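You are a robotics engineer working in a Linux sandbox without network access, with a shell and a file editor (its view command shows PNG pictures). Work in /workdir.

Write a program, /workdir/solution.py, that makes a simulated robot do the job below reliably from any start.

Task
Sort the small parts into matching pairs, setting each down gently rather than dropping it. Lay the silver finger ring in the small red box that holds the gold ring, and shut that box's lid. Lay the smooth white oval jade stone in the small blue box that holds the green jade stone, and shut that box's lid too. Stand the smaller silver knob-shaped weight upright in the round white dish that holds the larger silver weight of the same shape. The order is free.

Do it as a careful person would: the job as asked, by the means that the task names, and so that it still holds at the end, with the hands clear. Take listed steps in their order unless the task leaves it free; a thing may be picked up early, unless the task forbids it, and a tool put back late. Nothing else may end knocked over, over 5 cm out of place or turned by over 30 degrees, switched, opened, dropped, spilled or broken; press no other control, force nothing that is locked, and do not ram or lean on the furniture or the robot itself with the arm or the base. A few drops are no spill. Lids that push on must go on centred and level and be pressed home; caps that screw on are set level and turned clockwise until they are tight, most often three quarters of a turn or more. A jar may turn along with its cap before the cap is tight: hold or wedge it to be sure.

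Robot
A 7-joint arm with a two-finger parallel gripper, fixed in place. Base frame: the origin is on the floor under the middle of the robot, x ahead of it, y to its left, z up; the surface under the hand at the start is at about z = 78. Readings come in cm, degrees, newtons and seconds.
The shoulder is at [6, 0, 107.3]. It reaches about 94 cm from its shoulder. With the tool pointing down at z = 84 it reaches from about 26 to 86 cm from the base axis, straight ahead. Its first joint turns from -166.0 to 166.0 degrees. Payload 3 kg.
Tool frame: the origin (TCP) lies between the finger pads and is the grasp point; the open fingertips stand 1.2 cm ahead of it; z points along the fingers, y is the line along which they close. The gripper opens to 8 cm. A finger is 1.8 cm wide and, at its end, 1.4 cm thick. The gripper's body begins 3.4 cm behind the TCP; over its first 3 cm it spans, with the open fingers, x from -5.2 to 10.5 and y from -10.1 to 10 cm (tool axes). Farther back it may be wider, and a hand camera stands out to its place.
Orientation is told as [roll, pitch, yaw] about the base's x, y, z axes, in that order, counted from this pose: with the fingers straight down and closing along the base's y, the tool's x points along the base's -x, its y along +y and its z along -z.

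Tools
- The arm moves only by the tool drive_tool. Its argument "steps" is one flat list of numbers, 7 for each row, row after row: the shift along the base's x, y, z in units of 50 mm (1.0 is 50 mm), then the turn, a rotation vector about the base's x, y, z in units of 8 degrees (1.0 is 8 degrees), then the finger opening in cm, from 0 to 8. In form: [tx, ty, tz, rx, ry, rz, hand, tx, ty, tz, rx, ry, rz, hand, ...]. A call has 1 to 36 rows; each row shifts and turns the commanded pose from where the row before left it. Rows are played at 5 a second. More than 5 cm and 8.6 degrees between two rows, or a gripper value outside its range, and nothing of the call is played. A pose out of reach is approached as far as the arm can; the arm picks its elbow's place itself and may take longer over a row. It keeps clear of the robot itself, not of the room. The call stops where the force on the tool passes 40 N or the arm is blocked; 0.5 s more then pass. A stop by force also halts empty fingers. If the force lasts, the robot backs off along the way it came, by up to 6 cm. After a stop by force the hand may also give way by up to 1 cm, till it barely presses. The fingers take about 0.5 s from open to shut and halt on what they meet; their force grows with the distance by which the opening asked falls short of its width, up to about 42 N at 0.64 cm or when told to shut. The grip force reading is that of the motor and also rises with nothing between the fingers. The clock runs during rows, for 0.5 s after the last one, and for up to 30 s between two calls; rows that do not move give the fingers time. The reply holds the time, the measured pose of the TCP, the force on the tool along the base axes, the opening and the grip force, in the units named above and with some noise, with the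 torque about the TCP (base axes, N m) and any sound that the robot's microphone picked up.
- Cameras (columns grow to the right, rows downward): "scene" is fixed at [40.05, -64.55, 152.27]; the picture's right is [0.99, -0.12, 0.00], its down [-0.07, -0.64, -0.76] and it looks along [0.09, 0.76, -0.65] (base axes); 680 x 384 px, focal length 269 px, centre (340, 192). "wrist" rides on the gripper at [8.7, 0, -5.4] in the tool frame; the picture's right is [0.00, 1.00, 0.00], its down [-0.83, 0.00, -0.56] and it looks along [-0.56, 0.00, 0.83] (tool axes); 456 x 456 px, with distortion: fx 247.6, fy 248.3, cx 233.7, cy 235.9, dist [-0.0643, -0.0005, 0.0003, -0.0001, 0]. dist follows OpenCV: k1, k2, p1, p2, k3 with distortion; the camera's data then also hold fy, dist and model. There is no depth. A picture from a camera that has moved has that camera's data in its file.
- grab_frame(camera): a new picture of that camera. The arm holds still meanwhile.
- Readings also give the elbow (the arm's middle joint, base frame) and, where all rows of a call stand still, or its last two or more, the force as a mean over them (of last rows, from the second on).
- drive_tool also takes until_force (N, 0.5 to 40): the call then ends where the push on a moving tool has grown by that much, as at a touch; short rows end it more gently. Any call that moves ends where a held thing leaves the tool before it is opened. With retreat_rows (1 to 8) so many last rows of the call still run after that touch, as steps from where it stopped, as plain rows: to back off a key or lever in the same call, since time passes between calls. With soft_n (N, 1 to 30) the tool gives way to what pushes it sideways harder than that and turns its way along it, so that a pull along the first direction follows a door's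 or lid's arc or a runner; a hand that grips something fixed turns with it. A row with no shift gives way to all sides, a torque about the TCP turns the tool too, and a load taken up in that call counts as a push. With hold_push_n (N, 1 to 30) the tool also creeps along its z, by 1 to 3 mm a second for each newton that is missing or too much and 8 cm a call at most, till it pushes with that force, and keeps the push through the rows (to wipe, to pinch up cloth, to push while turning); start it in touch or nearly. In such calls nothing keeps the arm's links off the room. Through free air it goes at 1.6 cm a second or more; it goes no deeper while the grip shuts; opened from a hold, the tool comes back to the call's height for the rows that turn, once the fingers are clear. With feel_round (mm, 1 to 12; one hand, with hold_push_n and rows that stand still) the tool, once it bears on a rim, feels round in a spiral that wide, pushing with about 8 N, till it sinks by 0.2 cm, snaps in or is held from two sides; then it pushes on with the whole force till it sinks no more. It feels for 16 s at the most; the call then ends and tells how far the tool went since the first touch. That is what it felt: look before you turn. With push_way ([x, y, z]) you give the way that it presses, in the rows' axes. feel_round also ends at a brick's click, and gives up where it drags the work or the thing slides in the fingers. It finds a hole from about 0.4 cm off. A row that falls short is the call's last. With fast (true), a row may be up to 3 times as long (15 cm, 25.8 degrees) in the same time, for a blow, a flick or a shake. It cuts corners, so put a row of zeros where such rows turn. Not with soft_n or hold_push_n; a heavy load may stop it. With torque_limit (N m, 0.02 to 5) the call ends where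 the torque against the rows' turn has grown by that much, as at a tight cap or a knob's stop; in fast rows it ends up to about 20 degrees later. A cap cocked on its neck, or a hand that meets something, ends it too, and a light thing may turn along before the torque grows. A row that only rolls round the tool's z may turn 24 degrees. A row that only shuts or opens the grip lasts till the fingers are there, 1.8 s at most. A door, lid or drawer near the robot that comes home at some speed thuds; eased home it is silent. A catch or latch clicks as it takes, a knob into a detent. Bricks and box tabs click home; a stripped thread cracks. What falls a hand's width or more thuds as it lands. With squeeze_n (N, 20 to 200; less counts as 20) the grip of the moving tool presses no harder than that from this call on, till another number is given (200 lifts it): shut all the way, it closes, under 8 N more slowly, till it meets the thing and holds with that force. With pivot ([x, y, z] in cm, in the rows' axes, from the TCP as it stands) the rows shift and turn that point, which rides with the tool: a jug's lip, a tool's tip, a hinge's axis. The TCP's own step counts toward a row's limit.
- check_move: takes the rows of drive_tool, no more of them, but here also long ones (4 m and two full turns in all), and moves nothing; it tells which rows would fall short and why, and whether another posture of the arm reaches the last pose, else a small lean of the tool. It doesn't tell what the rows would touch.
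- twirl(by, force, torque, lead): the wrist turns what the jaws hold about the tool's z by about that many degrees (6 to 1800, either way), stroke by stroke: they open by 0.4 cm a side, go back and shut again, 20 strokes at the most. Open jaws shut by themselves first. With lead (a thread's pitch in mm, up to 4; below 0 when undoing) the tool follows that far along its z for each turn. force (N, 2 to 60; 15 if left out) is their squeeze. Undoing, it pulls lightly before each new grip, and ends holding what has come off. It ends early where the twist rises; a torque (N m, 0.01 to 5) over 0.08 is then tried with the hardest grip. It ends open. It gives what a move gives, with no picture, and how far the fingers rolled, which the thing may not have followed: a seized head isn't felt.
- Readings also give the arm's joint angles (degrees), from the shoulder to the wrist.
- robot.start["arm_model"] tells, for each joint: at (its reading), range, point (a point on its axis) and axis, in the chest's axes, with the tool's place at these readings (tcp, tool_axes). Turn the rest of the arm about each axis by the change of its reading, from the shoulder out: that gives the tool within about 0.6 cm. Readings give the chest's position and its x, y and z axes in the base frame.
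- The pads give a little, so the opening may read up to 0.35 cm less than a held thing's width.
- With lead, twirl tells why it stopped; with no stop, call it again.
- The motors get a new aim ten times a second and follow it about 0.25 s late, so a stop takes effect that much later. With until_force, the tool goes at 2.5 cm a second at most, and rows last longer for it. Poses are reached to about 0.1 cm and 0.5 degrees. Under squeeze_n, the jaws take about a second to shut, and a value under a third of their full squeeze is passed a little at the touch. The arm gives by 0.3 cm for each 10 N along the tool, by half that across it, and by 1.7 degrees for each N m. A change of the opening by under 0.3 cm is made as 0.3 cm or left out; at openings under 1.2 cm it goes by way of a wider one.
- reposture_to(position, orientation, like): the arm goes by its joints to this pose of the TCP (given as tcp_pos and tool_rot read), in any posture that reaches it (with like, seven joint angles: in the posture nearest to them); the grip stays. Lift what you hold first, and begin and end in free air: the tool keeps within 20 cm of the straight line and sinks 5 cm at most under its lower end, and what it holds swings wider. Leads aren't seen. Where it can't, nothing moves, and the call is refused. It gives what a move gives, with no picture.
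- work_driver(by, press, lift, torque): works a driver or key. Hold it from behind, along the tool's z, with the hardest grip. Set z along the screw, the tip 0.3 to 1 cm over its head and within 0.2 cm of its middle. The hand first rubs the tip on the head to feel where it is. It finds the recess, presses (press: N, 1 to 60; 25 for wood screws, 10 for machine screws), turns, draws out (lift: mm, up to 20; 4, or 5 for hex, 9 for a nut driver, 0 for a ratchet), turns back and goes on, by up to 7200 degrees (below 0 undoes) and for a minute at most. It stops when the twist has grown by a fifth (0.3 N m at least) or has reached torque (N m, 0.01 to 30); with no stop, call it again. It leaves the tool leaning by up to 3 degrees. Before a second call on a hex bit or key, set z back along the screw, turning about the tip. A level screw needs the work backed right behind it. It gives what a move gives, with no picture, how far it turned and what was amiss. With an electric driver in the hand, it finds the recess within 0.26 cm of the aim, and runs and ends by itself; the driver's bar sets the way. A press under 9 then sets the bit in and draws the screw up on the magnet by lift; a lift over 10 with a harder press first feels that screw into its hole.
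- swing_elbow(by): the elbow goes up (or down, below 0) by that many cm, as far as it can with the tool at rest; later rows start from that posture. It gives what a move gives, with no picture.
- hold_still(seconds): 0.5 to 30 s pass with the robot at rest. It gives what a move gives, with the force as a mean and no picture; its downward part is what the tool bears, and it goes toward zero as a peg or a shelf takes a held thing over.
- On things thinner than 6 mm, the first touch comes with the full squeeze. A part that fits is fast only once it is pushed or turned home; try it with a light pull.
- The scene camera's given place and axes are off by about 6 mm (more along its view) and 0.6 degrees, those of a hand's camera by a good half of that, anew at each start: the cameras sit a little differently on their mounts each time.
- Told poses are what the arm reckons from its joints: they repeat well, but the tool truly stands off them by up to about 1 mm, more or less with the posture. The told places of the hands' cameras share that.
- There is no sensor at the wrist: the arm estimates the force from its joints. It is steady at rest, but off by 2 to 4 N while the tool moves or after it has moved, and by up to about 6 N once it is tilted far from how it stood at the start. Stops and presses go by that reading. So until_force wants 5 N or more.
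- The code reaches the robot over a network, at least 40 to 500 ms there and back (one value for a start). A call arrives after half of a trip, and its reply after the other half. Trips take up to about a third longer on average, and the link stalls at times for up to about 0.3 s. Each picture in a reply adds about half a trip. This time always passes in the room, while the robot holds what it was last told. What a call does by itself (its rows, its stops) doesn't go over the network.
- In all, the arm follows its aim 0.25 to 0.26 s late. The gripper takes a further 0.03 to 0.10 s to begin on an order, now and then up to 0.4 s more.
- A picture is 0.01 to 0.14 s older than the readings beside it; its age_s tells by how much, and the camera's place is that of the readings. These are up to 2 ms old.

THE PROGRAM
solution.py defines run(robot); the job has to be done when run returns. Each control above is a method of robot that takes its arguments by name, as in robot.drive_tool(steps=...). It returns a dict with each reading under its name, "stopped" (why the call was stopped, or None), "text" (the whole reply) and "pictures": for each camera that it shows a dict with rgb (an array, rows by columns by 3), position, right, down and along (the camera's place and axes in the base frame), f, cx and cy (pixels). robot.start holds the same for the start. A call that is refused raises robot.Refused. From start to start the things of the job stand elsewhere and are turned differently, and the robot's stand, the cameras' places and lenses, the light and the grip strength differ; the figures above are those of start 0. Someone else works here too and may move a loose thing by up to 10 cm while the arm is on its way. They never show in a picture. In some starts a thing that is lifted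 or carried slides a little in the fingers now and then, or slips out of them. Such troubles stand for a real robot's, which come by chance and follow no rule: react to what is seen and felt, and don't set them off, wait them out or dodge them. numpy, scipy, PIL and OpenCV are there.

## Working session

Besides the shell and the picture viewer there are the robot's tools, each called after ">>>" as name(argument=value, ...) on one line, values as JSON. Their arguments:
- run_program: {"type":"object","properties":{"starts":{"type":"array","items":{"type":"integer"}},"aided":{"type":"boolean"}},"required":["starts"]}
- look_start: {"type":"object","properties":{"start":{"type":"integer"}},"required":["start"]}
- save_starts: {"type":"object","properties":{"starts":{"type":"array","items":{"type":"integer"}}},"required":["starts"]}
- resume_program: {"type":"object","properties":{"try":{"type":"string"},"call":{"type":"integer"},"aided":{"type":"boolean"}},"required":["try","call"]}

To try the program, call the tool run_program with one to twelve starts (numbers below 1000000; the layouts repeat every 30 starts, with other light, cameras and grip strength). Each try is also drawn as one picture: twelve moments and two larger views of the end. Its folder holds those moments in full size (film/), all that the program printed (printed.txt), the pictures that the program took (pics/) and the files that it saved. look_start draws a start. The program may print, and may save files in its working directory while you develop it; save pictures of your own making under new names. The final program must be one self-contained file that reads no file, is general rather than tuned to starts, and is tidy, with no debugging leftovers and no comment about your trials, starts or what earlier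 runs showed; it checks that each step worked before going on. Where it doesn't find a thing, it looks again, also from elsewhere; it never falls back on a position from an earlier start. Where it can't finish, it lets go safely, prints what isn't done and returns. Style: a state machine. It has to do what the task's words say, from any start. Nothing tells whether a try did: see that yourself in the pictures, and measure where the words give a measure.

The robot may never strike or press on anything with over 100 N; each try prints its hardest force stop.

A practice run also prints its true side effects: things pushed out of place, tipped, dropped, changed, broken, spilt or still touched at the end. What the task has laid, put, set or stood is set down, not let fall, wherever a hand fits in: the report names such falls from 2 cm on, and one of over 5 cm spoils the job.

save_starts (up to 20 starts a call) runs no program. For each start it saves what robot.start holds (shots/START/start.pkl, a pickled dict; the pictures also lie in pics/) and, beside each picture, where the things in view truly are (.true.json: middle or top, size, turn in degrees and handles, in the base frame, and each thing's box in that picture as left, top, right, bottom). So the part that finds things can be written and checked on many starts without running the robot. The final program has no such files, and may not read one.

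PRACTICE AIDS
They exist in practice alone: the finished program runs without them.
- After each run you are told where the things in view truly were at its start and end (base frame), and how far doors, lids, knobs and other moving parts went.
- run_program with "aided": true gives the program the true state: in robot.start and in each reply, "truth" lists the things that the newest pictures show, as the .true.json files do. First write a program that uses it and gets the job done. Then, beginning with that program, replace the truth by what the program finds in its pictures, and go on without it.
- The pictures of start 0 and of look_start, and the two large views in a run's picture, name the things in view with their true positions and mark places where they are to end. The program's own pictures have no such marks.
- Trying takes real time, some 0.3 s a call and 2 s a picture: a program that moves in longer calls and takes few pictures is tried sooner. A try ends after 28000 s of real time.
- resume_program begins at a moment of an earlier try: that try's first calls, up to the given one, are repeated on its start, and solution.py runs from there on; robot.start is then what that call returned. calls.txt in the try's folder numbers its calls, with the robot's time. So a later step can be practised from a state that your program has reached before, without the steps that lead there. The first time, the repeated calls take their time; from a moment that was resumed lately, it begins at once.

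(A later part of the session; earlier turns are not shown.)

>>> run_program(starts=[2134,2010,2165,2196,2103,2072], aided=true)

```text
start 2134: the program ran to its end; ended at 497 s after 183 calls; force stops 0; side effects: none; picture: runs/045_start2134/film.png
truly, at the start (base frame, cm): ring middle [49.3, 53.3, 78.4], turned -63.0 degrees; stone box middle [8.6, 50.8, 79.3], turned -27.0 degrees; red box lid middle [11.1, 55.5, 84.5], turned to 105.0 degrees (shut 0.0, open 105.0); jade stone middle [25.4, 81.3, 78.9], turned 148.0 degrees; stone box middle [42.0, 59.0, 79.3], turned 0.0 degrees; blue box lid middle [42.0, 64.3, 84.5], turned to 105.0 degrees (shut 0.0, open 105.0); test weight middle [33.2, 67.5, 79.6], turned 154.0 degrees; gel dish top [60.0, 59.0, 78.4], turned 0.0 degrees; ring middle [7.4, 51.2, 78.8], turned -27.0 degrees; focus knob middle [-14.8, 68.5, 97.7], turned to -0.8 degrees (shut -90.0, open 180.0); microscope lamp switch middle [-7.8, 64.4, 81.5], turned to -12.0 degrees (shut -12.0, open 12.0); microscope head middle [-16.1, 75.2, 112.2], slid to -0.0 (shut -0.6, open 1.2); gem microscope middle [-13.7, 80.5, 91.1], turned 0.0 degrees
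truly, at the end (base frame, cm): stone box middle [8.6, 50.8, 79.3], turned -28.0 degrees; red box lid middle [8.4, 50.4, 81.4], turned to -0.0 degrees (shut 0.0, open 105.0); stone box middle [42.1, 59.2, 79.3], turned 0.0 degrees; blue box lid middle [42.1, 58.7, 81.4], turned to -0.0 degrees (shut 0.0, open 105.0); test weight middle [61.1, 59.1, 80.0], turned 71.0 degrees; gel dish top [60.0, 59.0, 78.4], turned 0.0 degrees; test weight middle [58.5, 59.0, 80.4], turned 0.0 degrees; desiccant dish middle [60.0, 59.0, 80.0], turned 0.0 degrees; diamond tester middle [63.1, 75.5, 79.0], turned 0.0 degrees; reference mirror middle [50.0, 75.0, 79.0], turned 0.0 degrees; rubber stamp middle [77.5, 76.0, 81.9], turned -17.0 degrees; loupe middle [58.1, 82.3, 78.8], turned 12.0 degrees; jade bangle middle [62.5, 88.0, 78.6], turned 0.0 degrees; ink pad middle [90.0, 76.8, 78.8], turned -90.0 degrees; jade bangle middle [53.0, 90.2, 78.6], turned 0.0 degrees; sorting tray middle [34.0, 78.5, 78.6], turned 0.0 degrees
truly, parts that move: red box lid turns from 0 (shut) to 105 (open) degrees: 105 at the start, -0 to 105 on the way, -0 at the end; blue box lid turns from 0 (shut) to 105 (open) degrees: 105 at the start, -0 to 105 on the way, -0 at the end; focus knob turns from -90 (shut) to 180 (open) degrees: -0.8 at the start, -0.8 to -0.8 on the way, -0.8 at the end; microscope lamp switch turns from -12 (shut) to 12 (open) degrees: -12 at the start, -12 to -12 on the way, -12 at the end; microscope head slides from -6 (shut) to 12 (open) mm: -0 at the start, -0 to -0 on the way, -0 at the end; cabinet plus button slides from 0 (shut) to 2 (open) mm: -0 at the start, -0 to -0 on the way, -0 at the end; cabinet minus button slides from 0 (shut) to 2 (open) mm: -0 at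 the start, -0 to -0 on the way, -0 at the end; cabinet drying button slides from 0 (shut) to 2 (open) mm: -0 at the start, -0 to -0 on the way, -0 at the end

start 2010: the program ran to its end; ended at 509 s after 223 calls; force stops 0; side effects: none; picture: runs/045_start2010/film.png
truly, at the start (base frame, cm): ring middle [35.4, 52.1, 78.4], turned -166.0 degrees; stone box middle [20.8, 65.8, 79.3], turned 60.0 degrees; red box lid middle [16.2, 68.5, 84.5], turned to 105.0 degrees (shut 0.0, open 105.0); stone box middle [47.0, 59.0, 79.3], turned 0.0 degrees; blue box lid middle [47.0, 64.3, 84.5], turned to 105.0 degrees (shut 0.0, open 105.0); test weight middle [57.8, 61.2, 79.6], turned -152.0 degrees; gel dish top [65.0, 59.0, 78.4], turned 0.0 degrees; jade stone middle [46.0, 59.0, 78.9], turned 0.0 degrees; test weight middle [63.5, 59.0, 80.4], turned 0.0 degrees; desiccant dish middle [65.0, 59.0, 80.0], turned 0.0 degrees; turquoise stone middle [48.0, 76.2, 78.8], turned 101.0 degrees; reference mirror middle [55.0, 75.0, 79.0], turned 0.0 degrees
truly, at the end (base frame, cm): stone box middle [20.9, 65.9, 79.3], turned 59.0 degrees; red box lid middle [21.3, 65.6, 81.4], turned to -0.0 degrees (shut 0.0, open 105.0); stone box middle [47.1, 59.1, 79.3], turned 0.0 degrees; blue box lid middle [47.1, 58.6, 81.4], turned to -0.0 degrees (shut 0.0, open 105.0); test weight middle [66.0, 60.0, 80.0], turned -111.0 degrees; gel dish top [65.0, 59.0, 78.4], turned 0.0 degrees; test weight middle [63.5, 59.0, 80.4], turned 0.0 degrees; desiccant dish middle [65.0, 59.0, 80.0], turned 0.0 degrees; diamond tester power button middle [63.0, 75.5, 80.1], slid to -0.0 (shut 0.0, open 0.2); reference mirror middle [55.0, 75.0, 79.0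], turned 0.0 degrees; diamond tester middle [68.1, 75.5, 79.0], turned 0.0 degrees; turquoise stone middle [48.0, 76.2, 78.8], turned 101.0 degrees; loupe middle [63.1, 82.3, 78.8], turned 12.0 degrees; ruby stone middle [41.4, 75.6, 79.0], turned 54.0 degrees; rubber stamp middle [82.5, 76.0, 81.9], turned -17.0 degrees; quartz stone middle [42.4, 80.7, 79.0], turned -118.0 degrees
truly, parts that move: red box lid turns from 0 (shut) to 105 (open) degrees: 105 at the start, -0 to 105 on the way, -0 at the end; blue box lid turns from 0 (shut) to 105 (open) degrees: 105 at the start, -0 to 105 on the way, -0 at the end; focus knob turns from -90 (shut) to 180 (open) degrees: -0.8 at the start, -0.8 to -0.8 on the way, -0.8 at the end; zoom knob turns from 0 (shut) to 180 (open) degrees: 0 at the start, 0 to 0 on the way, 0 at the end; microscope head slides from -6 (shut) to 12 (open) mm: -0 at the start, -0 to -0 on the way, -0 at the end; microscope lamp switch turns from -12 (shut) to 12 (open) degrees: -12 at the start, -12 to -12 on the way, -12 at the end; cabinet plus button slides from 0 (shut) to 2 (open) mm: -0 at the start, -0 to -0 on the way, -0 at the end; cabinet minus button slides from 0 (shut) to 2 (open) mm: -0 at the start, -0 to -0 on the way, -0 at the end

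start 2165: the program ran to its end; ended at 670 s after 279 calls; force stops 0; side effects: weight tipped; picture: runs/045_start2165/film.png
truly, at the start (base frame, cm): ring middle [10.7, 42.1, 78.4], turned 138.0 degrees; stone box middle [16.3, 56.8, 79.3], turned 157.0 degrees; red box lid middle [14.2, 51.9, 84.5], turned to 105.0 degrees (shut 0.0, open 105.0); jade stone middle [25.4, 76.3, 78.9], turned 148.0 degrees; stone box middle [42.0, 54.0, 79.3], turned 0.0 degrees; blue box lid middle [42.0, 59.3, 84.5], turned to 105.0 degrees (shut 0.0, open 105.0); test weight middle [68.2, 55.5, 79.6], turned -40.0 degrees; gel dish top [60.0, 54.0, 78.4], turned 0.0 degrees; zoom knob middle [-9.9, 65.9, 111.9], turned to 0.0 degrees (shut 0.0, open 180.0); ring middle [17.5, 56.5, 78.8], turned 157.0 degrees; focus knob middle [-14.8, 63.5, 97.7], turned to -0.8 degrees (shut -90.0, open 180.0); microscope lamp switch middle [-7.8, 59.4, 81.5], turned to -12.0 degrees (shut -12.0, open 12.0); microscope head middle [-16.1, 70.2, 112.2], slid to -0.0 (shut -0.6, open 1.2); test ticket middle [17.0, 73.5, 78.0], turned 3.0 degrees; gem microscope middle [-13.7, 75.5, 91.1], turned 0.0 degrees; amethyst stone middle [31.5, 70.9, 79.1], turned 7.0 degrees
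truly, at the end (base frame, cm): ring middle [15.7, 46.6, 78.4], turned 137.0 degrees; stone box middle [16.3, 56.8, 79.3], turned 157.0 degrees; red box lid middle [14.2, 51.9, 84.5], turned to 105.0 degrees (shut 0.0, open 105.0); blue box lid middle [42.0, 53.6, 81.4], turned to -0.0 degrees (shut 0.0, open 105.0); test weight middle [68.3, 55.7, 78.9], turned 6.0 degrees; gel dish top [60.0, 54.0, 78.4], turned 0.0 degrees; ring middle [17.5, 56.5, 78.8], turned 157.0 degrees; microscope lamp switch middle [-7.8, 59.4, 81.5], turned to -12.0 degrees (shut -12.0, open 12.0); test ticket middle [17.0, 73.5, 78.0], turned 3.0 degrees; amethyst stone middle [31.5, 70.9, 79.1], turned 7.0 degrees; ruby stone middle [36.4, 70.6, 79.0], turned 54.0 degrees; sorting tray middle [34.0, 73.5, 78.6], turned 0.0 degrees; citrine stone middle [30.7, 75.8, 79.0], turned -165.0 degrees; quartz stone middle [37.4, 75.7, 79.0], turned -118.0 degrees; turquoise stone middle [43.0, 71.1, 78.8], turned 101.0 degrees; focus knob middle [-14.8, 63.5, 97.7], turned to -0.8 degrees (shut -90.0, open 180.0)
truly, parts that move: red box lid turns from 0 (shut) to 105 (open) degrees: 105 at the start, 105 to 105 on the way, 105 at the end; blue box lid turns from 0 (shut) to 105 (open) degrees: 105 at the start, -0 to 105 on the way, -0 at the end; zoom knob turns from 0 (shut) to 180 (open) degrees: 0 at the start, 0 to 0 on the way, 0 at the end; focus knob turns from -90 (shut) to 180 (open) degrees: -0.8 at the start, -0.8 to -0.8 on the way, -0.8 at the end; microscope lamp switch turns from -12 (shut) to 12 (open) degrees: -12 at the start, -12 to -12 on the way, -12 at the end; microscope head slides from -6 (shut) to 12 (open) mm: -0 at the start, -0 to -0 on the way, -0 at the end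; cabinet plus button slides from 0 (shut) to 2 (open) mm: -0 at the start, -0 to -0 on the way, -0 at the end; cabinet minus button slides from 0 (shut) to 2 (open) mm: -0 at the start, -0 to -0 on the way, -0 at the end
reach: there is no room for the hand at the silver ring
pick: stopped in row 4: the held thing left the tool; the commanded pose is now the measured one
reach: the arm fell short of its goal
reach: the hand met something above the silver ring
reach: the hand met something above the silver ring
reach: the hand met something above the silver ring
reach: the hand met something above the silver ring
pick: the fingers met something beside the silver ring
recover: the robot refused: row 1 steps farther than a row can; nothing moved
recover: the robot refused: row 1 steps farther than a row can; nothing moved
recover: the robot refused: row 1 steps farther than a row can; nothing moved
recover: the robot refused: row 1 steps farther than a row can; nothing moved
Not done: the silver ring is not in the red box.
Not done: the red box is not shut.
Not done: the small weight is not in the white dish.
finish: the robot refused: row 1 steps farther than a row can; nothing moved

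start 2196: the program ran to its end; ended at 442 s after 187 calls; force stops 0; side effects: ring was dropped, not set down; picture: runs/045_start2196/film.png
truly, at the start (base frame, cm): ring middle [23.4, 43.2, 78.4], turned 33.0 degrees; stone box middle [22.2, 50.9, 79.3], turned -69.0 degrees; red box lid middle [27.1, 52.8, 84.5], turned to 105.0 degrees (shut 0.0, open 105.0); jade stone middle [30.4, 71.3, 78.9], turned 148.0 degrees; stone box middle [47.0, 49.0, 79.3], turned 0.0 degrees; blue box lid middle [47.0, 54.3, 84.5], turned to 105.0 degrees (shut 0.0, open 105.0); test weight middle [60.9, 60.8, 79.6], turned -73.0 degrees; gel dish top [65.0, 49.0, 78.4], turned 0.0 degrees; jade stone middle [46.0, 49.0, 78.9], turned 0.0 degrees
truly, at the end (base frame, cm): stone box middle [22.2, 51.0, 79.3], turned -68.0 degrees; red box lid middle [21.7, 50.8, 81.4], turned to -0.0 degrees (shut 0.0, open 105.0); stone box middle [47.0, 49.1, 79.3], turned 0.0 degrees; blue box lid middle [47.0, 48.6, 81.4], turned to -0.0 degrees (shut 0.0, open 105.0); test weight middle [66.2, 48.4, 80.0], turned -103.0 degrees; gel dish top [65.0, 49.0, 78.4], turned 0.0 degrees; test weight middle [63.5, 49.0, 80.4], turned 0.0 degrees; desiccant dish middle [65.0, 49.0, 80.0], turned 0.0 degrees; diamond tester power button middle [63.1, 65.6, 80.1], slid to -0.0 (shut 0.0, open 0.2); diamond tester middle [68.2, 65.6, 79.0], turned 0.0 degrees; rubber stamp middle [82.5, 66.0, 81.9], turned -17.0 degrees; reference mirror middle [55.0, 65.0, 79.0], turned 0.0 degrees; loupe middle [63.1, 72.3, 78.8], turned 12.0 degrees; turquoise stone middle [48.0, 66.2, 78.8], turned 101.0 degrees; ink pad middle [95.0, 66.8, 78.8], turned -90.0 degrees; jade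 bangle middle [67.5, 78.0, 78.6], turned 0.0 degrees
truly, parts that move: red box lid turns from 0 (shut) to 105 (open) degrees: 105 at the start, -0 to 105 on the way, -0 at the end; blue box lid turns from 0 (shut) to 105 (open) degrees: 105 at the start, -0 to 105 on the way, -0 at the end; zoom knob turns from 0 (shut) to 180 (open) degrees: 0 at the start, 0 to 0 on the way, 0 at the end; focus knob turns from -90 (shut) to 180 (open) degrees: -0.8 at the start, -0.8 to -0.8 on the way, -0.8 at the end; microscope head slides from -6 (shut) to 12 (open) mm: -0 at the start, -0 to -0 on the way, -0 at the end; microscope lamp switch turns from -12 (shut) to 12 (open) degrees: -12 at the start, -12 to -12 on the way, -12 at the end; cabinet plus button slides from 0 (shut) to 2 (open) mm: -0 at the start, -0 to -0 on the way, -0 at the end; cabinet minus button slides from 0 (shut) to 2 (open) mm: -0 at the start, -0 to -0 on the way, -0 at the end
place: stopped in row 4: the held thing left the tool; the commanded pose is now the measured one

start 2103: the program ran to its end; ended at 507 s after 214 calls; force stops 0; side effects: none; picture: runs/045_start2103/film.png
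truly, at the start (base frame, cm): ring middle [60.8, -13.7, 78.4], turned -149.0 degrees; stone box middle [46.4, -3.4, 79.3], turned 4.0 degrees; red box lid middle [46.0, 1.9, 84.5], turned to 105.0 degrees (shut 0.0, open 105.0); jade stone middle [76.3, -25.4, 78.9], turned 58.0 degrees; stone box middle [54.0, -42.0, 79.3], turned -90.0 degrees; blue box lid middle [59.3, -42.0, 84.5], turned to 105.0 degrees (shut 0.0, open 105.0); test weight middle [57.1, -34.5, 79.6], turned 158.0 degrees; gel dish top [54.0, -60.0, 78.4], turned -90.0 degrees; ring middle [45.2, -3.7, 78.8], turned 4.0 degrees; focus knob middle [63.5, 14.8, 97.7], turned to -0.8 degrees (shut -90.0, open 180.0); microscope lamp switch middle [59.4, 7.8, 81.5], turned to -12.0 degrees (shut -12.0, open 12.0); microscope head middle [70.2, 16.1, 112.2], slid to -0.0 (shut -0.6, open 1.2); test ticket middle [73.5, -17.0, 78.0], turned -87.0 degrees; jade stone middle [54.0, -41.0, 78.9], turned -90.0 degrees; amethyst stone middle [70.9, -31.5, 79.1], turned -83.0 degrees; gem microscope middle [75.5, 13.7, 91.1], turned -90.0 degrees
truly, at the end (base frame, cm): stone box middle [54.1, -42.3, 79.3], turned -89.0 degrees; blue box lid middle [53.6, -42.3, 81.4], turned to -0.0 degrees (shut 0.0, open 105.0); test weight middle [54.9, -60.9, 80.0], turned 155.0 degrees; gel dish top [54.0, -60.0, 78.4], turned -90.0 degrees; test weight middle [54.0, -58.5, 80.4], turned -90.0 degrees; desiccant dish middle [54.0, -60.0, 80.0], turned -90.0 degrees; diamond tester power button middle [70.5, -58.0, 80.1], slid to -0.0 (shut 0.0, open 0.2); diamond tester middle [70.5, -63.1, 79.0], turned -90.0 degrees; reference mirror middle [70.0, -50.0, 79.0], turned -90.0 degrees; loupe middle [77.3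, -58.1, 78.8], turned -78.0 degrees; turquoise stone middle [71.2, -43.0, 78.8], turned 11.0 degrees; rubber stamp middle [71.0, -77.5, 81.9], turned -107.0 degrees; sapphire stone middle [76.3, -42.5, 78.9], turned -161.0 degrees; ruby stone middle [70.6, -36.4, 79.0], turned -36.0 degrees; jade bangle middle [83.0, -62.5, 78.6], turned -90.0 degrees; quartz stone middle [75.7, -37.4, 79.0], turned 152.0 degrees
truly, parts that move: red box lid turns from 0 (shut) to 105 (open) degrees: 105 at the start, -0 to 105 on the way, -0 at the end; blue box lid turns from 0 (shut) to 105 (open) degrees: 105 at the start, -0 to 105 on the way, -0 at the end; focus knob turns from -90 (shut) to 180 (open) degrees: -0.8 at the start, -0.8 to -0.8 on the way, -0.8 at the end; microscope lamp switch turns from -12 (shut) to 12 (open) degrees: -12 at the start, -12 to -12 on the way, -12 at the end; microscope head slides from -6 (shut) to 12 (open) mm: -0 at the start, -0 to -0 on the way, -0 at the end; cabinet plus button slides from 0 (shut) to 2 (open) mm: -0 at the start, -0 to -0 on the way, -0 at the end; cabinet minus button slides from 0 (shut) to 2 (open) mm: -0 at the start, -0 to -0 on the way, -0 at the end; cabinet drying button slides from 0 (shut) to 2 (open) mm: -0 at the start, -0 to -0 on the way, -0 at the end

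start 2072: the program ran to its end; ended at 421 s after 184 calls; force stops 0; side effects: none; picture: runs/045_start2072/film.png
truly, at the start (base frame, cm): ring middle [12.1, 36.6, 78.4], turned -103.0 degrees; stone box middle [29.1, 56.0, 79.3], turned 159.0 degrees; red box lid middle [27.2, 51.0, 84.5], turned to 105.0 degrees (shut 0.0, open 105.0); jade stone middle [25.4, 71.3, 78.9], turned 148.0 degrees; stone box middle [42.0, 49.0, 79.3], turned 0.0 degrees; blue box lid middle [42.0, 54.3, 84.5], turned to 105.0 degrees (shut 0.0, open 105.0); test weight middle [27.0, 43.0, 79.6], turned -90.0 degrees; gel dish top [60.0, 49.0, 78.4], turned 0.0 degrees; zoom knob middle [-9.9, 60.9, 111.9], turned to 0.0 degrees (shut 0.0, open 180.0); focus knob middle [-14.8, 58.5, 97.7], turned to -0.8 degrees (shut -90.0, open 180.0); microscope lamp switch middle [-7.8, 54.4, 81.5], turned to -12.0 degrees (shut -12.0, open 12.0); microscope head middle [-16.1, 65.2, 112.2], slid to -0.0 (shut -0.6, open 1.2); gem microscope middle [-13.7, 70.5, 91.1], turned 0.0 degrees; ring middle [30.3, 55.8, 78.8], turned 159.0 degrees; test ticket middle [17.0, 68.5, 78.0], turned 3.0 degrees; amethyst stone middle [31.5, 65.9, 79.1], turned 7.0 degrees
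truly, at the end (base frame, cm): stone box middle [29.1, 56.1, 79.3], turned 159.0 degrees; red box lid middle [29.3, 56.6, 81.4], turned to -0.0 degrees (shut 0.0, open 105.0); stone box middle [42.1, 49.1, 79.3], turned 0.0 degrees; blue box lid middle [42.1, 48.6, 81.4], turned to -0.0 degrees (shut 0.0, open 105.0); test weight middle [61.4, 49.1, 80.0], turned -142.0 degrees; gel dish top [60.0, 49.0, 78.4], turned 0.0 degrees; test weight middle [58.5, 49.0, 80.4], turned 0.0 degrees; desiccant dish middle [60.0, 49.0, 80.0], turned 0.0 degrees; diamond tester power button middle [58.0, 65.5, 80.1], slid to -0.0 (shut 0.0, open 0.2); reference mirror middle [50.0, 65.0, 79.0], turned 0.0 degrees; diamond tester middle [63.1, 65.5, 79.0], turned 0.0 degrees; turquoise stone middle [43.0, 66.2, 78.8], turned 101.0 degrees; loupe middle [58.1, 72.3, 78.8], turned 12.0 degrees; ruby stone middle [36.4, 65.6, 79.0], turned 54.0 degrees; sapphire stone middle [42.5, 71.3, 78.9], turned -71.0 degrees; quartz stone middle [37.4, 70.7, 79.0], turned -118.0 degrees
truly, parts that move: red box lid turns from 0 (shut) to 105 (open) degrees: 105 at the start, -0 to 105 on the way, -0 at the end; blue box lid turns from 0 (shut) to 105 (open) degrees: 105 at the start, -0 to 105 on the way, -0 at the end; zoom knob turns from 0 (shut) to 180 (open) degrees: 0 at the start, 0 to 0 on the way, 0 at the end; focus knob turns from -90 (shut) to 180 (open) degrees: -0.8 at the start, -0.8 to -0.8 on the way, -0.8 at the end; microscope lamp switch turns from -12 (shut) to 12 (open) degrees: -12 at the start, -12 to -12 on the way, -12 at the end; microscope head slides from -6 (shut) to 12 (open) mm: -0 at the start, -0 to -0 on the way, -0 at the end; cabinet plus button slides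 from 0 (shut) to 2 (open) mm: -0 at the start, -0 to -0 on the way, -0 at the end; diamond tester power button slides from 0 (shut) to 2 (open) mm: -0 at the start, -0 to -0 on the way, -0 at the end
```

```bash
cd /workdir && grep -nE "^==|SETBACK|plan " runs/045_start2165/log.txt | cut -c1-130 | head -120
```

```text
1:== survey  cpu 0
78:== choose  cpu 84
79:== reach silver ring cpu 94
80:  plan 8.32 [10.51, 41.84, 79.35, 48.75, 5.0] 4.0
86:  plan 8.54 [10.57, 41.93, 79.28, 63.81, 0.0] 4.0
92:  plan 8.45 [10.57, 41.93, 79.28, 63.81, 0.0] 4.0
107:  plan inf None 0.0
108:!! SETBACK reach there is no room for the hand at the silver ring
109:== recover silver ring cpu 103
118:== choose silver ring cpu 107
119:== reach white jade cpu 116
120:  plan 8.68 [25.37, 76.63, 80.7, 75.0, 0.0] 0.0
126:  plan 8.58 [25.28, 76.54, 80.7, 90.0, 0.0] 0.0
132:== slide white jade cpu 124
139:== reach white jade cpu 124
140:  plan 7.67 [26.45, 73.21, 79.75, 103.12, 5.0] 3.0
145:  plan 7.25 [26.39, 73.12, 79.75, 122.19, 5.0] 3.7
151:== pick white jade cpu 133
158:== place white jade cpu 133
159:  plan 6.97 [42.2, 52.47, 80.77, 90.0, 5.0] 0.0
166:  plan 8.79 [41.99, 52.89, 80.9, 90.0, 5.0] 0.0
176:== verify white jade cpu 134
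183:== choose white jade cpu 135
184:== shut white jade cpu 139
185:  plan 0.0 [41.96, 62.54, 87.9, 90.0, 0.0] 0.0
189:  plan 0.0 [41.93, 62.57, 87.9, 90.0, 0.0] 0.0
206:== choose white jade cpu 141
207:== reach small weight cpu 145
208:  plan 5.21 [68.12, 55.45, 80.57, 220.0, -10.0] 3.6
214:  plan 4.87 [68.15, 55.47, 80.57, 220.0, -10.0] 3.6
221:== pick small weight cpu 151
226:!! SETBACK pick stopped in row 4: the held thing left the tool; the commanded pose is now the measured one
227:== recover small weight cpu 151
248:== choose small weight cpu 163
249:== reach silver ring cpu 164
250:  plan 24.78 [15.61, 46.45, 79.55, 432.75, 25.0] 4.0
255:!! SETBACK reach the arm fell short of its goal
256:== recover silver ring cpu 166
269:== choose silver ring cpu 169
270:== reach silver ring cpu 171
271:  plan 23.64 [15.64, 46.43, 79.55, 431.81, 25.0] 4.0
280:  plan 23.74 [15.81, 46.43, 79.55, 432.75, 25.0] 4.0
284:!! SETBACK reach the hand met something above the silver ring
285:== recover silver ring cpu 174
301:== choose silver ring cpu 177
302:== reach silver ring cpu 179
303:  plan 24.54 [15.77, 46.42, 79.55, 432.75, 25.0] 4.0
312:  plan 23.45 [15.7, 46.45, 79.55, 434.62, 25.0] 4.0
316:!! SETBACK reach the hand met something above the silver ring
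317:== recover silver ring cpu 183
332:== choose silver ring cpu 185
333:== reach silver ring cpu 187
334:  plan 24.24 [15.63, 46.45, 79.55, 431.81, 25.0] 4.0
343:  plan 23.44 [15.65, 46.46, 79.55, 433.69, 25.0] 4.0
347:!! SETBACK reach the hand met something above the silver ring
348:== recover silver ring cpu 191
364:== choose silver ring cpu 194
365:== reach silver ring cpu 196
366:  plan 23.64 [15.65, 46.44, 79.55, 432.75, 25.0] 4.0
375:  plan 23.44 [15.66, 46.49, 79.55, 433.69, 25.0] 4.0
379:!! SETBACK reach the hand met something above the silver ring
380:== recover silver ring cpu 200
394:== choose silver ring cpu 203
395:== reach silver ring cpu 205
396:  plan 24.24 [15.63, 46.45, 79.55, 432.75, 25.0] 4.0
405:  plan 22.12 [15.65, 46.16, 79.56, 223.56, -45.0] 4.0
415:== pick silver ring cpu 208
418:!! SETBACK pick the fingers met something beside the silver ring
419:== recover silver ring cpu 208
420:!! SETBACK recover the robot refused: row 1 steps farther than a row can; nothing moved
421:== recover silver ring cpu 208
422:!! SETBACK recover the robot refused: row 1 steps farther than a row can; nothing moved
423:== recover silver ring cpu 208
424:!! SETBACK recover the robot refused: row 1 steps farther than a row can; nothing moved
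425:== recover silver ring cpu 208
426:!! SETBACK recover the robot refused: row 1 steps farther than a row can; nothing moved
427:== finish silver ring cpu 208
428:!! SETBACK finish the robot refused: row 1 steps farther than a row can; nothing moved
```

```bash
cd /workdir && awk '/== place silver ring/{f=1} f{print; n++} n>52{exit}' runs/045_start2196/log.txt | cut -c1-210
```

```text
== place silver ring cpu 128
  plan 7.44 [20.77, 50.39, 80.85, 19.69, 5.0] 0.0
   #127 t311 call 4  [20.72, 50.35, 92.95] [-0.1, -9.7, 106.1] F [0.3, 1.1, 2.0] w 0.04 0.1 q3 9.6 q7 -40.6 stopped in row 4: the held thing left the tool; the commande ['heard: thud']
!! SETBACK place stopped in row 4: the held thing left the tool; the commanded pose is now the measured one
== recover silver ring cpu 128
   #128 t312 call 1  [20.73, 50.34, 92.94] [-0.1, -9.7, 106.1] F [0.2, 1.2, 2.0] w 0.04 0.1 q3 9.6 q7 -40.7  
   #129 t313 call 1  [20.74, 50.34, 93.05] [-0.1, -9.7, 106.1] F [0.7, 0.5, 1.4] w 0.04 0.0 q3 9.6 q7 -40.7  
   #130 t315 call 2  [20.74, 50.34, 93.05] [-0.1, -9.7, 106.1] F [0.7, 0.5, 1.3] w 8.01 0.0 q3 9.6 q7 -40.7  
   #131 t316 call 2  [19.32, 55.78, 93.06] [-0.2, 0.1, 104.9] F [0.5, 0.8, 0.1] w 8.01 0.1 q3 8.9 q7 -25.8  
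   #132 look 35
   #133 t319 call 10  [20.66, 52.72, 92.96] [-0.1, 0.2, 37.5] F [0.2, 2.0, 0.0] w 8.01 0.1 q3 2.6 q7 37.4  
   #134 t321 call 10  [22.11, 49.54, 92.96] [-0.1, -0.1, -30.1] F [0.1, 0.2, 1.5] w 8.01 0.0 q3 -2.3 q7 101.9  
   #135 look 36
  find silver ring NO 0.03 tilt 0 [28.07, 64.07, 78.4, -155.62] next 0.02 err [7.02, 14.07, 0.0, 168.38]
   #136 t325 call 1  [22.1, 49.55, 92.96] [-0.1, -0.1, -29.9] F [0.1, 0.1, 1.5] w 8.01 0.0 q3 -2.3 q7 101.7  
   #137 t328 call 13  [21.35, 49.27, 93.04] [0.0, -0.1, 59.9] F [0.3, 1.2, 0.5] w 8.01 0.0 q3 5.8 q7 13.5  
   #138 t332 call 13  [20.63, 49.12, 93.02] [0.1, -0.1, 150.2] F [0.5, 0.1, -0.1] w 8.01 0.0 q3 7.1 q7 -76.1  
   #139 t335 call 13  [19.8, 48.88, 93.01] [0.1, 0.2, -120.0] F [0.6, 0.3, 1.8] w 8.01 0.0 q3 14.7 q7 -164.1  
   #140 look 37
  find silver ring NO 0.03 tilt 0 [28.07, 64.07, 78.4, -155.62] next 0.02 err [7.02, 14.07, 0.0, 168.38]
== verify silver ring cpu 137
   #141 t341 call 1  [19.32, 45.94, 93.0] [-0.1, -0.1, -120.2] F [0.0, 1.3, 1.4] w 8.01 0.2 q3 14.9 q7 -165.9  
   #142 look 38
  find red box OK 0.61 tilt 105 [22.25, 51.12, 78.0, -68.44] next - err [0.05, 0.22, 0.0, 0.56]
  find gold ring OK 0.43 tilt 0 [21.87, 52.41, 78.4, -64.69] next - err [0.04, 0.21, 0.0, 1.31]
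  find silver ring OK 0.44 tilt 0 [21.15, 50.21, 78.4, 36.56] next - err [0.1, 0.21, 0.0, 0.56]
== choose silver ring cpu 138
== shut silver ring cpu 142
  plan 0.63 [30.51, 54.38, 87.9, 36.56, 0.0] 0.0
   #143 t349 call 10  [23.03, 48.72, 93.0] [0.0, -0.2, 172.1] F [1.2, 0.4, -0.1] w 8.01 0.1 q3 12.2 q7 -100.1  
   #144 t352 call 10  [26.7, 51.5, 93.03] [0.2, -0.1, 104.5] F [-0.4, -0.9, -0.3] w 8.01 0.1 q3 1.6 q7 -36.3  
   #145 t354 call 10  [30.53, 54.39, 93.03] [0.1, 0.1, 36.5] F [0.5, -0.2, 0.2] w 8.01 0.1 q3 -8.2 q7 26.7  
   #146 look 39
  find red box OK 0.72 tilt 105 [22.06, 50.86, 78.0, -68.44] next - err [-0.14, -0.04, 0.0, 0.56]
  plan 0.02 [30.31, 54.13, 87.9, 36.56, 0.0] 0.0
   #147 t356 call 1  [30.34, 54.09, 93.04] [0.1, 0.0, 36.6] F [0.5, 0.9, 0.2] w 8.01 0.1 q3 -8.2 q7 26.7  
   #148 t360 call 2  [30.34, 54.09, 93.02] [0.1, 0.1, 36.6] F [0.5, 0.9, 0.2] w 0.0 0.1 q3 -8.2 q7 26.7  
   #149 t361 call 1 8 [30.34, 54.08, 92.92] [0.1, 0.1, 36.6] F [1.1, 1.6, 0.2] w 0.0 0.1 q3 -8.2 q7 26.6  
   #150 look 40
  still red box True 0.48 [0.03, -0.0]
   #151 t364 call 11 6 [30.32, 54.13, 87.84] [0.1, 0.1, 36.6] F [0.4, 0.3, 2.1] w 0.0 0.0 q3 -7.1 q7 26.1  
   #152 t372 call 36 10 [21.64, 50.69, 84.82] [0.1, 0.0, 36.6] F [1.1, -1.0, 1.6] w 0.0 0.0 q3 -4.6 q7 34.0  
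   #153 t374 call 6 10 [21.03, 50.5, 83.49] [0.1, 0.1, 36.6] F [0.4, 0.4, 1.9] w 0.0 0.1 q3 -4.2 q7 34.5  
   #154 t377 call 20 14 [21.01, 50.56, 83.12] [0.1, 0.1, 36.6] F [0.8, 0.8, 3.5] w 0.0 0.1 q3 -3.9 q7 34.5 stopped in row 13: the force on the tool changed by as much  
   #155 t380 call 17 22 [20.97, 50.52, 82.84] [0.0, -0.4, 36.6] F [-0.2, -0.5, 2.9] w 0.0 0.0 q3 -4.1 q7 35.1 stopped in row 14: the force on the tool changed by as much  ['heard: click']
   #156 t381 call 3  [21.07, 50.45, 84.79] [0.0, -0.5, 36.6] F [0.9, -0.2, 0.1] w 0.0 0.0 q3 -4.2 q7 35.4  
   #157 t383 call 5  [21.03, 50.42, 92.98] [0.0, -0.4, 36.6] F [0.6, -0.4, -0.2] w 0.0 0.1 q3 -4.0 q7 36.5  
   #158 t384 call 2  [21.03, 50.43, 93.03] [0.0, -0.4, 36.6] F [0.7, -0.3, 0.0] w 7.99 0.1 q3 -4.0 q7 36.5  
   #159 t386 call 3  [26.96, 53.71, 92.99] [-0.3, 0.3, 30.2] F [0.8, -1.0, 0.2] w 7.99 0.0 q3 -5.6 q7 37.1  
   #160 look 41
  find red box OK 0.81 tilt 0 [22.03, 50.98, 78.0, -68.44] next 0.23 err [-0.17, -0.02, 0.0, -0.44]
== choose silver ring cpu 144
== reach small weight cpu 148
```

```bash
cd /workdir && sed -n '92,118p;221,284p;405,420p' runs/045_start2165/log.txt | sed 's/the force on the tool changed by as much/FORCE/; s/   #/#/; s/ call / /' | cut -c1-175
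```

```text
  plan 8.45 [10.57, 41.93, 79.28, 63.81, 0.0] 4.0
#72 t198 3  [10.56, 41.99, 86.32] [0.1, 0.0, 63.7] F [-0.8, 0.8, -1.1] w 4.0 0.0 q3 10.3 q7 20.8  
#73 t200 4  [10.61, 41.93, 93.01] [0.1, 0.0, 63.7] F [1.0, -0.5, 0.6] w 4.0 0.0 q3 5.5 q7 19.0  
#74 t201 1  [10.58, 41.93, 93.01] [0.1, 0.0, 63.7] F [0.0, -0.7, 1.3] w 4.0 0.1 q3 5.6 q7 19.0  
#75 look 25
  find silver ring NO 0.02 tilt 0 [10.72, 41.7, 78.0, 135.94] next - err [-4.81, -4.72, 0.0, -1.06]
#76 t203 2  [10.58, 41.93, 93.02] [0.1, 0.0, 64.2] F [0.5, -0.5, 1.3] w 8.0 0.0 q3 5.6 q7 18.5  
#77 t204 2  [13.41, 46.84, 92.97] [0.1, 0.2, 60.1] F [-0.8, 1.0, 1.7] w 8.0 0.0 q3 4.9 q7 20.8  
#78 look 26
#79 t206 1  [13.39, 46.81, 92.97] [0.1, 0.0, 60.1] F [-0.8, 1.1, 1.4] w 8.0 0.1 q3 4.9 q7 20.8  
#80 t209 11  [11.28, 44.0, 92.99] [-0.2, 0.2, 135.0] F [0.9, 0.8, -0.2] w 8.0 0.0 q3 6.6 q7 -52.0  
#81 t212 11  [9.17, 41.1, 93.05] [0.0, 0.2, -150.0] F [1.5, 0.3, 1.9] w 8.0 0.1 q3 4.2 q7 -125.1  
#82 look 27
  find silver ring OK 0.38 tilt 0 [15.59, 46.44, 78.0, 136.88] next 0.09 err [0.06, 0.02, 0.0, -0.12]
  find silver ring OK 0.58 tilt 0 [15.59, 46.44, 78.0, 136.88] next - err [0.06, 0.02, 0.0, -0.12]
  plan inf None 0.0
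!! SETBACK reach there is no room for the hand at the silver ring
== recover silver ring cpu 103
#83 t218 1  [10.79, 43.62, 92.96] [0.1, 0.1, -150.0] F [0.6, -0.9, 0.8] w 8.0 0.1 q3 3.4 q7 -126.5  
#84 look 28
#85 t219 1  [10.76, 43.6, 92.95] [0.0, 0.2, -150.0] F [0.7, -0.7, 0.6] w 8.0 0.1 q3 3.4 q7 -126.4  
#86 t222 10  [13.34, 45.86, 93.04] [-0.2, 0.0, 142.4] F [-0.7, 1.9, -1.8] w 8.0 0.0 q3 5.9 q7 -61.5  
#87 t225 10  [16.07, 48.03, 93.03] [0.0, 0.1, 75.0] F [-0.1, 0.1, 1.3] w 8.0 0.0 q3 5.8 q7 3.5  
#88 look 29
  find silver ring OK 0.25 tilt 0 [15.6, 46.41, 78.0, 138.75] next 0.05 err [0.07, -0.01, 0.0, 1.75]
  find silver ring OK 0.37 tilt 0 [15.6, 46.41, 78.0, 138.75] next - err [0.07, -0.0, 0.0, 1.75]
== choose silver ring cpu 107
== pick small weight cpu 151
#152 t402 17 6 [68.16, 55.51, 80.58] [-0.2, 10.2, -140.1] F [-1.2, -0.4, 0.5] w 3.58 0.0 q3 8.4 q7 -175.4  
#153 t404 2  [68.17, 55.55, 80.58] [0.0, 9.8, -140.1] F [0.0, -0.2, 1.4] w 1.72 17.2 q3 8.3 q7 -175.5  
#154 t405 3  [68.17, 55.5, 82.54] [0.0, 9.7, -140.1] F [0.3, -0.6, -1.4] w 1.72 17.1 q3 8.5 q7 -175.2  
#155 t407 6  [68.18, 55.53, 87.96] [0.0, 9.9, -140.1] F [1.1, -0.5, -0.4] w 0.0 33.8 q3 9.1 q7 -175.0 stopped in row 4: the held thing left the tool; the commande 
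!! SETBACK pick stopped in row 4: the held thing left the tool; the commanded pose is now the measured one
== recover small weight cpu 151
#156 t408 3  [68.2, 55.52, 89.96] [0.0, 9.8, -140.1] F [-0.5, 1.9, -1.1] w 0.0 33.9 q3 9.4 q7 -175.1  
#157 t409 2  [68.17, 55.55, 92.95] [0.0, 9.8, -140.1] F [0.1, 0.3, -1.3] w 0.0 33.6 q3 9.7 q7 -175.2  
#158 t410 1  [68.18, 55.54, 93.05] [0.0, 9.8, -140.1] F [0.3, 0.2, -1.6] w 0.0 33.9 q3 9.7 q7 -175.2  
#159 t412 2  [68.18, 55.54, 93.05] [0.0, 9.8, -140.1] F [0.3, 0.2, -1.5] w 8.0 0.1 q3 9.7 q7 -175.2  
#160 t414 2  [64.13, 51.51, 93.02] [0.0, 0.0, -135.1] F [1.5, 0.9, -0.7] w 8.0 0.1 q3 11.4 q7 -179.4  
#161 look 42
  lying [68.3, 55.7, 78.9] 6.0 90
#162 t415 2  [62.12, 48.03, 92.9] [0.0, 0.1, -135.1] F [-0.4, 0.7, -0.4] w 8.0 0.1 q3 12.3 q7 -179.5  
#163 t418 10  [62.2, 48.04, 92.96] [0.1, -7.7, 157.3] F [-1.8, -0.9, -0.3] w 8.0 0.0 q3 3.0 q7 -120.2  
#164 t421 10  [62.14, 47.98, 92.97] [0.2, -14.9, 89.6] F [-0.4, -1.1, 0.0] w 8.0 0.0 q3 -5.6 q7 -63.7  
#165 t422 3  [68.22, 53.28, 92.96] [0.2, -14.6, 89.9] F [-1.4, -1.9, -0.9] w 8.0 0.2 q3 -5.0 q7 -58.6  
#166 look 43
  lying [68.3, 55.7, 78.9] 6.0 90
  find small weight NO 0.01 tilt 0 [55.39, 55.08, 78.0, 0.0] next 0.01 err [-12.91, -0.62, 0.4, 0.0]
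#167 t427 1  [68.2, 53.3, 92.99] [0.1, -14.8, 90.4] F [-1.3, -0.5, -0.7] w 8.0 0.1 q3 -4.9 q7 -59.2  
#168 t429 7  [66.54, 54.0, 93.02] [0.2, -15.2, 44.9] F [1.3, -1.6, -2.2] w 8.0 0.1 q3 -16.5 q7 -11.8  
#169 look 44
  lying [68.3, 55.7, 78.9] 6.0 90
  find small weight OK 0.13 tilt 90 [68.17, 55.67, 78.0, 93.75] next 0.02 err [-0.13, -0.03, 0.4, 93.75]
  find small weight OK 0.2 tilt 90 [68.17, 55.67, 78.0, 93.75] next - err [-0.13, -0.03, 0.4, 93.75]
== choose small weight cpu 163
== reach silver ring cpu 164
  plan 24.78 [15.61, 46.45, 79.55, 432.75, 25.0] 4.0
#170 t443 12  [56.36, 52.33, 93.06] [-0.1, -17.1, 122.7] F [-0.6, 0.3, -0.8] w 8.0 0.1 q3 4.7 q7 -89.7  
#171 t446 12  [46.18, 50.92, 93.09] [-0.3, -19.0, -159.6] F [-2.1, 1.5, 0.6] w 8.0 0.1 q3 15.4 q7 -149.8  
#172 t450 12  [36.03, 49.51, 93.03] [0.0, -20.8, -82.3] F [1.1, -1.0, 0.2] w 8.0 0.0 q3 25.0 q7 -201.9  
#173 t453 12  [29.83, 48.56, 92.92] [-0.1, -22.3, -36.0] F [1.2, 0.4, -0.6] w 8.0 0.1 q3 95.3 q7 -208.7  ['out of reach, approached as far as the arm can: row 8 (row 8: joint 
!! SETBACK reach the arm fell short of its goal
== recover silver ring cpu 166
#174 t454 1  [29.92, 48.53, 93.12] [-0.1, -22.2, -35.9] F [1.2, -0.1, -0.7] w 8.0 0.1 q3 95.5 q7 -208.8  
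#175 t457 9  [15.64, 40.74, 93.05] [0.1, 0.0, -90.1] F [-0.1, 1.3, -0.1] w 8.0 0.0 q3 99.0 q7 -142.1  
#176 look 45
  lying [68.3, 55.7, 78.9] 6.0 90
#177 t461 10  [15.13, 44.12, 93.0] [0.1, 0.1, -157.6] F [-0.9, 0.4, -1.1] w 8.0 0.1 q3 96.7 q7 -74.9  
#178 t462 0  [15.02, 44.11, 92.94] [0.1, 0.2, -157.4] F [-0.6, 0.1, -1.8] w 8.0 0.1 q3 93.4 q7 -86.3  
#179 t465 10  [14.48, 47.58, 92.98] [0.0, 0.0, 134.8] F [0.3, 0.5, -0.6] w 8.0 0.0 q3 85.3 q7 -28.4  
#180 t467 0  [14.45, 47.56, 92.97] [0.1, 0.0, 135.0] F [-0.2, 1.5, 0.4] w 8.0 0.1 q3 80.2 q7 -42.9  
#181 look 46
  lying [68.3, 55.7, 78.9] 6.0 90
  find silver ring OK 0.4 tilt 0 [15.63, 46.4, 78.0, 137.81] next 0.11 err [0.1, -0.02, 0.0, 0.81]
  find silver ring OK 0.6 tilt 0 [15.63, 46.39, 78.0, 137.81] next - err [0.1, -0.02, 0.0, 0.81]
== choose silver ring cpu 169
== reach silver ring cpu 171
  plan 23.64 [15.64, 46.43, 79.55, 431.81, 25.0] 4.0
#182 t476 11  [14.8, 47.22, 93.01] [0.1, -6.1, -150.4] F [-1.1, 0.6, 0.0] w 8.0 0.0 q3 85.0 q7 -105.2  
#183 t477 0  [14.74, 47.18, 92.97] [0.0, -6.2, -150.6] F [0.1, 1.0, 0.3] w 8.0 0.0 q3 72.2 q7 -126.7  
#184 t480 11  [15.1, 46.94, 93.04] [0.2, -12.6, -76.4] F [-1.3, 0.1, 0.0] w 8.0 0.0 q3 74.9 q7 -181.3  
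#185 t483 11  [15.47, 46.8, 92.96] [0.1, -17.6, -17.5] F [0.2, -0.6, -0.4] w 8.0 0.0 q3 97.9 q7 -208.7  
#186 t484 12  [15.49, 46.81, 92.99] [0.1, -17.7, -17.5] F [-0.4, -0.9, 0.0] w 8.0 0.0 q3 98.8 q7 -208.6  
#187 look 47
  lying [68.3, 55.7, 78.9] 6.0 90
  find silver ring OK 0.76 tilt 0 [15.66, 46.44, 78.0, 138.75] next - err [0.13, 0.02, 0.0, 1.75]
  plan 23.74 [15.81, 46.43, 79.55, 432.75, 25.0] 4.0
#188 t487 6  [15.49, 46.8, 92.98] [0.0, -17.7, -17.5] F [-0.4, -1.0, 0.1] w 8.0 0.1 q3 98.8 q7 -208.6  
#189 t490 2  [15.49, 46.8, 92.98] [0.0, -17.7, -17.5] F [-0.4, -0.9, 0.0] w 4.0 0.1 q3 98.8 q7 -208.6  
#190 t490 17 8 [15.49, 46.8, 92.98] [0.0, -17.7, -17.5] F [-0.4, -0.9, -0.1] w 4.0 0.1 q3 98.8 q7 -208.6  
!! SETBACK reach the hand met something above the silver ring
  plan 22.12 [15.65, 46.16, 79.56, 223.56, -45.0] 4.0
#265 t652 9  [15.41, 46.57, 92.99] [-18.3, -3.8, -71.7] F [-0.7, -0.4, 0.0] w 7.98 0.0 q3 93.7 q7 -168.3  
#266 t654 7  [15.58, 46.38, 92.97] [-30.4, 17.1, -110.0] F [-2.0, 0.5, 0.8] w 7.98 0.1 q3 85.7 q7 -140.2  
#267 t656 8  [15.7, 46.24, 92.98] [-41.8, 38.4, -164.7] F [-0.6, 1.0, -1.3] w 7.98 0.0 q3 84.4 q7 -56.8  
#268 t658 0  [15.65, 46.2, 92.98] [-41.7, 38.4, -164.5] F [0.6, -0.6, -1.8] w 7.98 0.1 q3 89.5 q7 -33.9  
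#269 t661 2  [15.66, 46.21, 92.98] [-41.7, 38.4, -164.5] F [0.4, -0.5, -1.9] w 3.98 0.0 q3 89.5 q7 -34.0  
#270 t665 17 8 [15.67, 46.26, 84.48] [-41.1, 37.5, -164.7] F [0.1, 0.6, -1.7] w 3.98 0.1 q3 72.1 q7 -26.9  
#271 look 60
  lying [68.3, 55.7, 78.9] 6.0 90
  still silver ring True 0.18 [-0.08, 0.16]
== pick silver ring cpu 208
#272 t667 4  [15.69, 46.18, 81.29] [-41.1, 37.5, -164.7] F [-0.6, -0.3, -0.9] w 3.98 0.0 q3 66.1 q7 -25.0  
#273 t668 18 6 [15.71, 46.16, 81.08] [-41.1, 37.5, -164.6] F [-1.1, 0.4, -0.2] w 3.98 0.0 q3 65.7 q7 -24.9 stopped in row 3: FORCE a 
!! SETBACK pick the fingers met something beside the silver ring
== recover silver ring cpu 208
!! SETBACK recover the robot refused: row 1 steps farther than a row can; nothing moved
```

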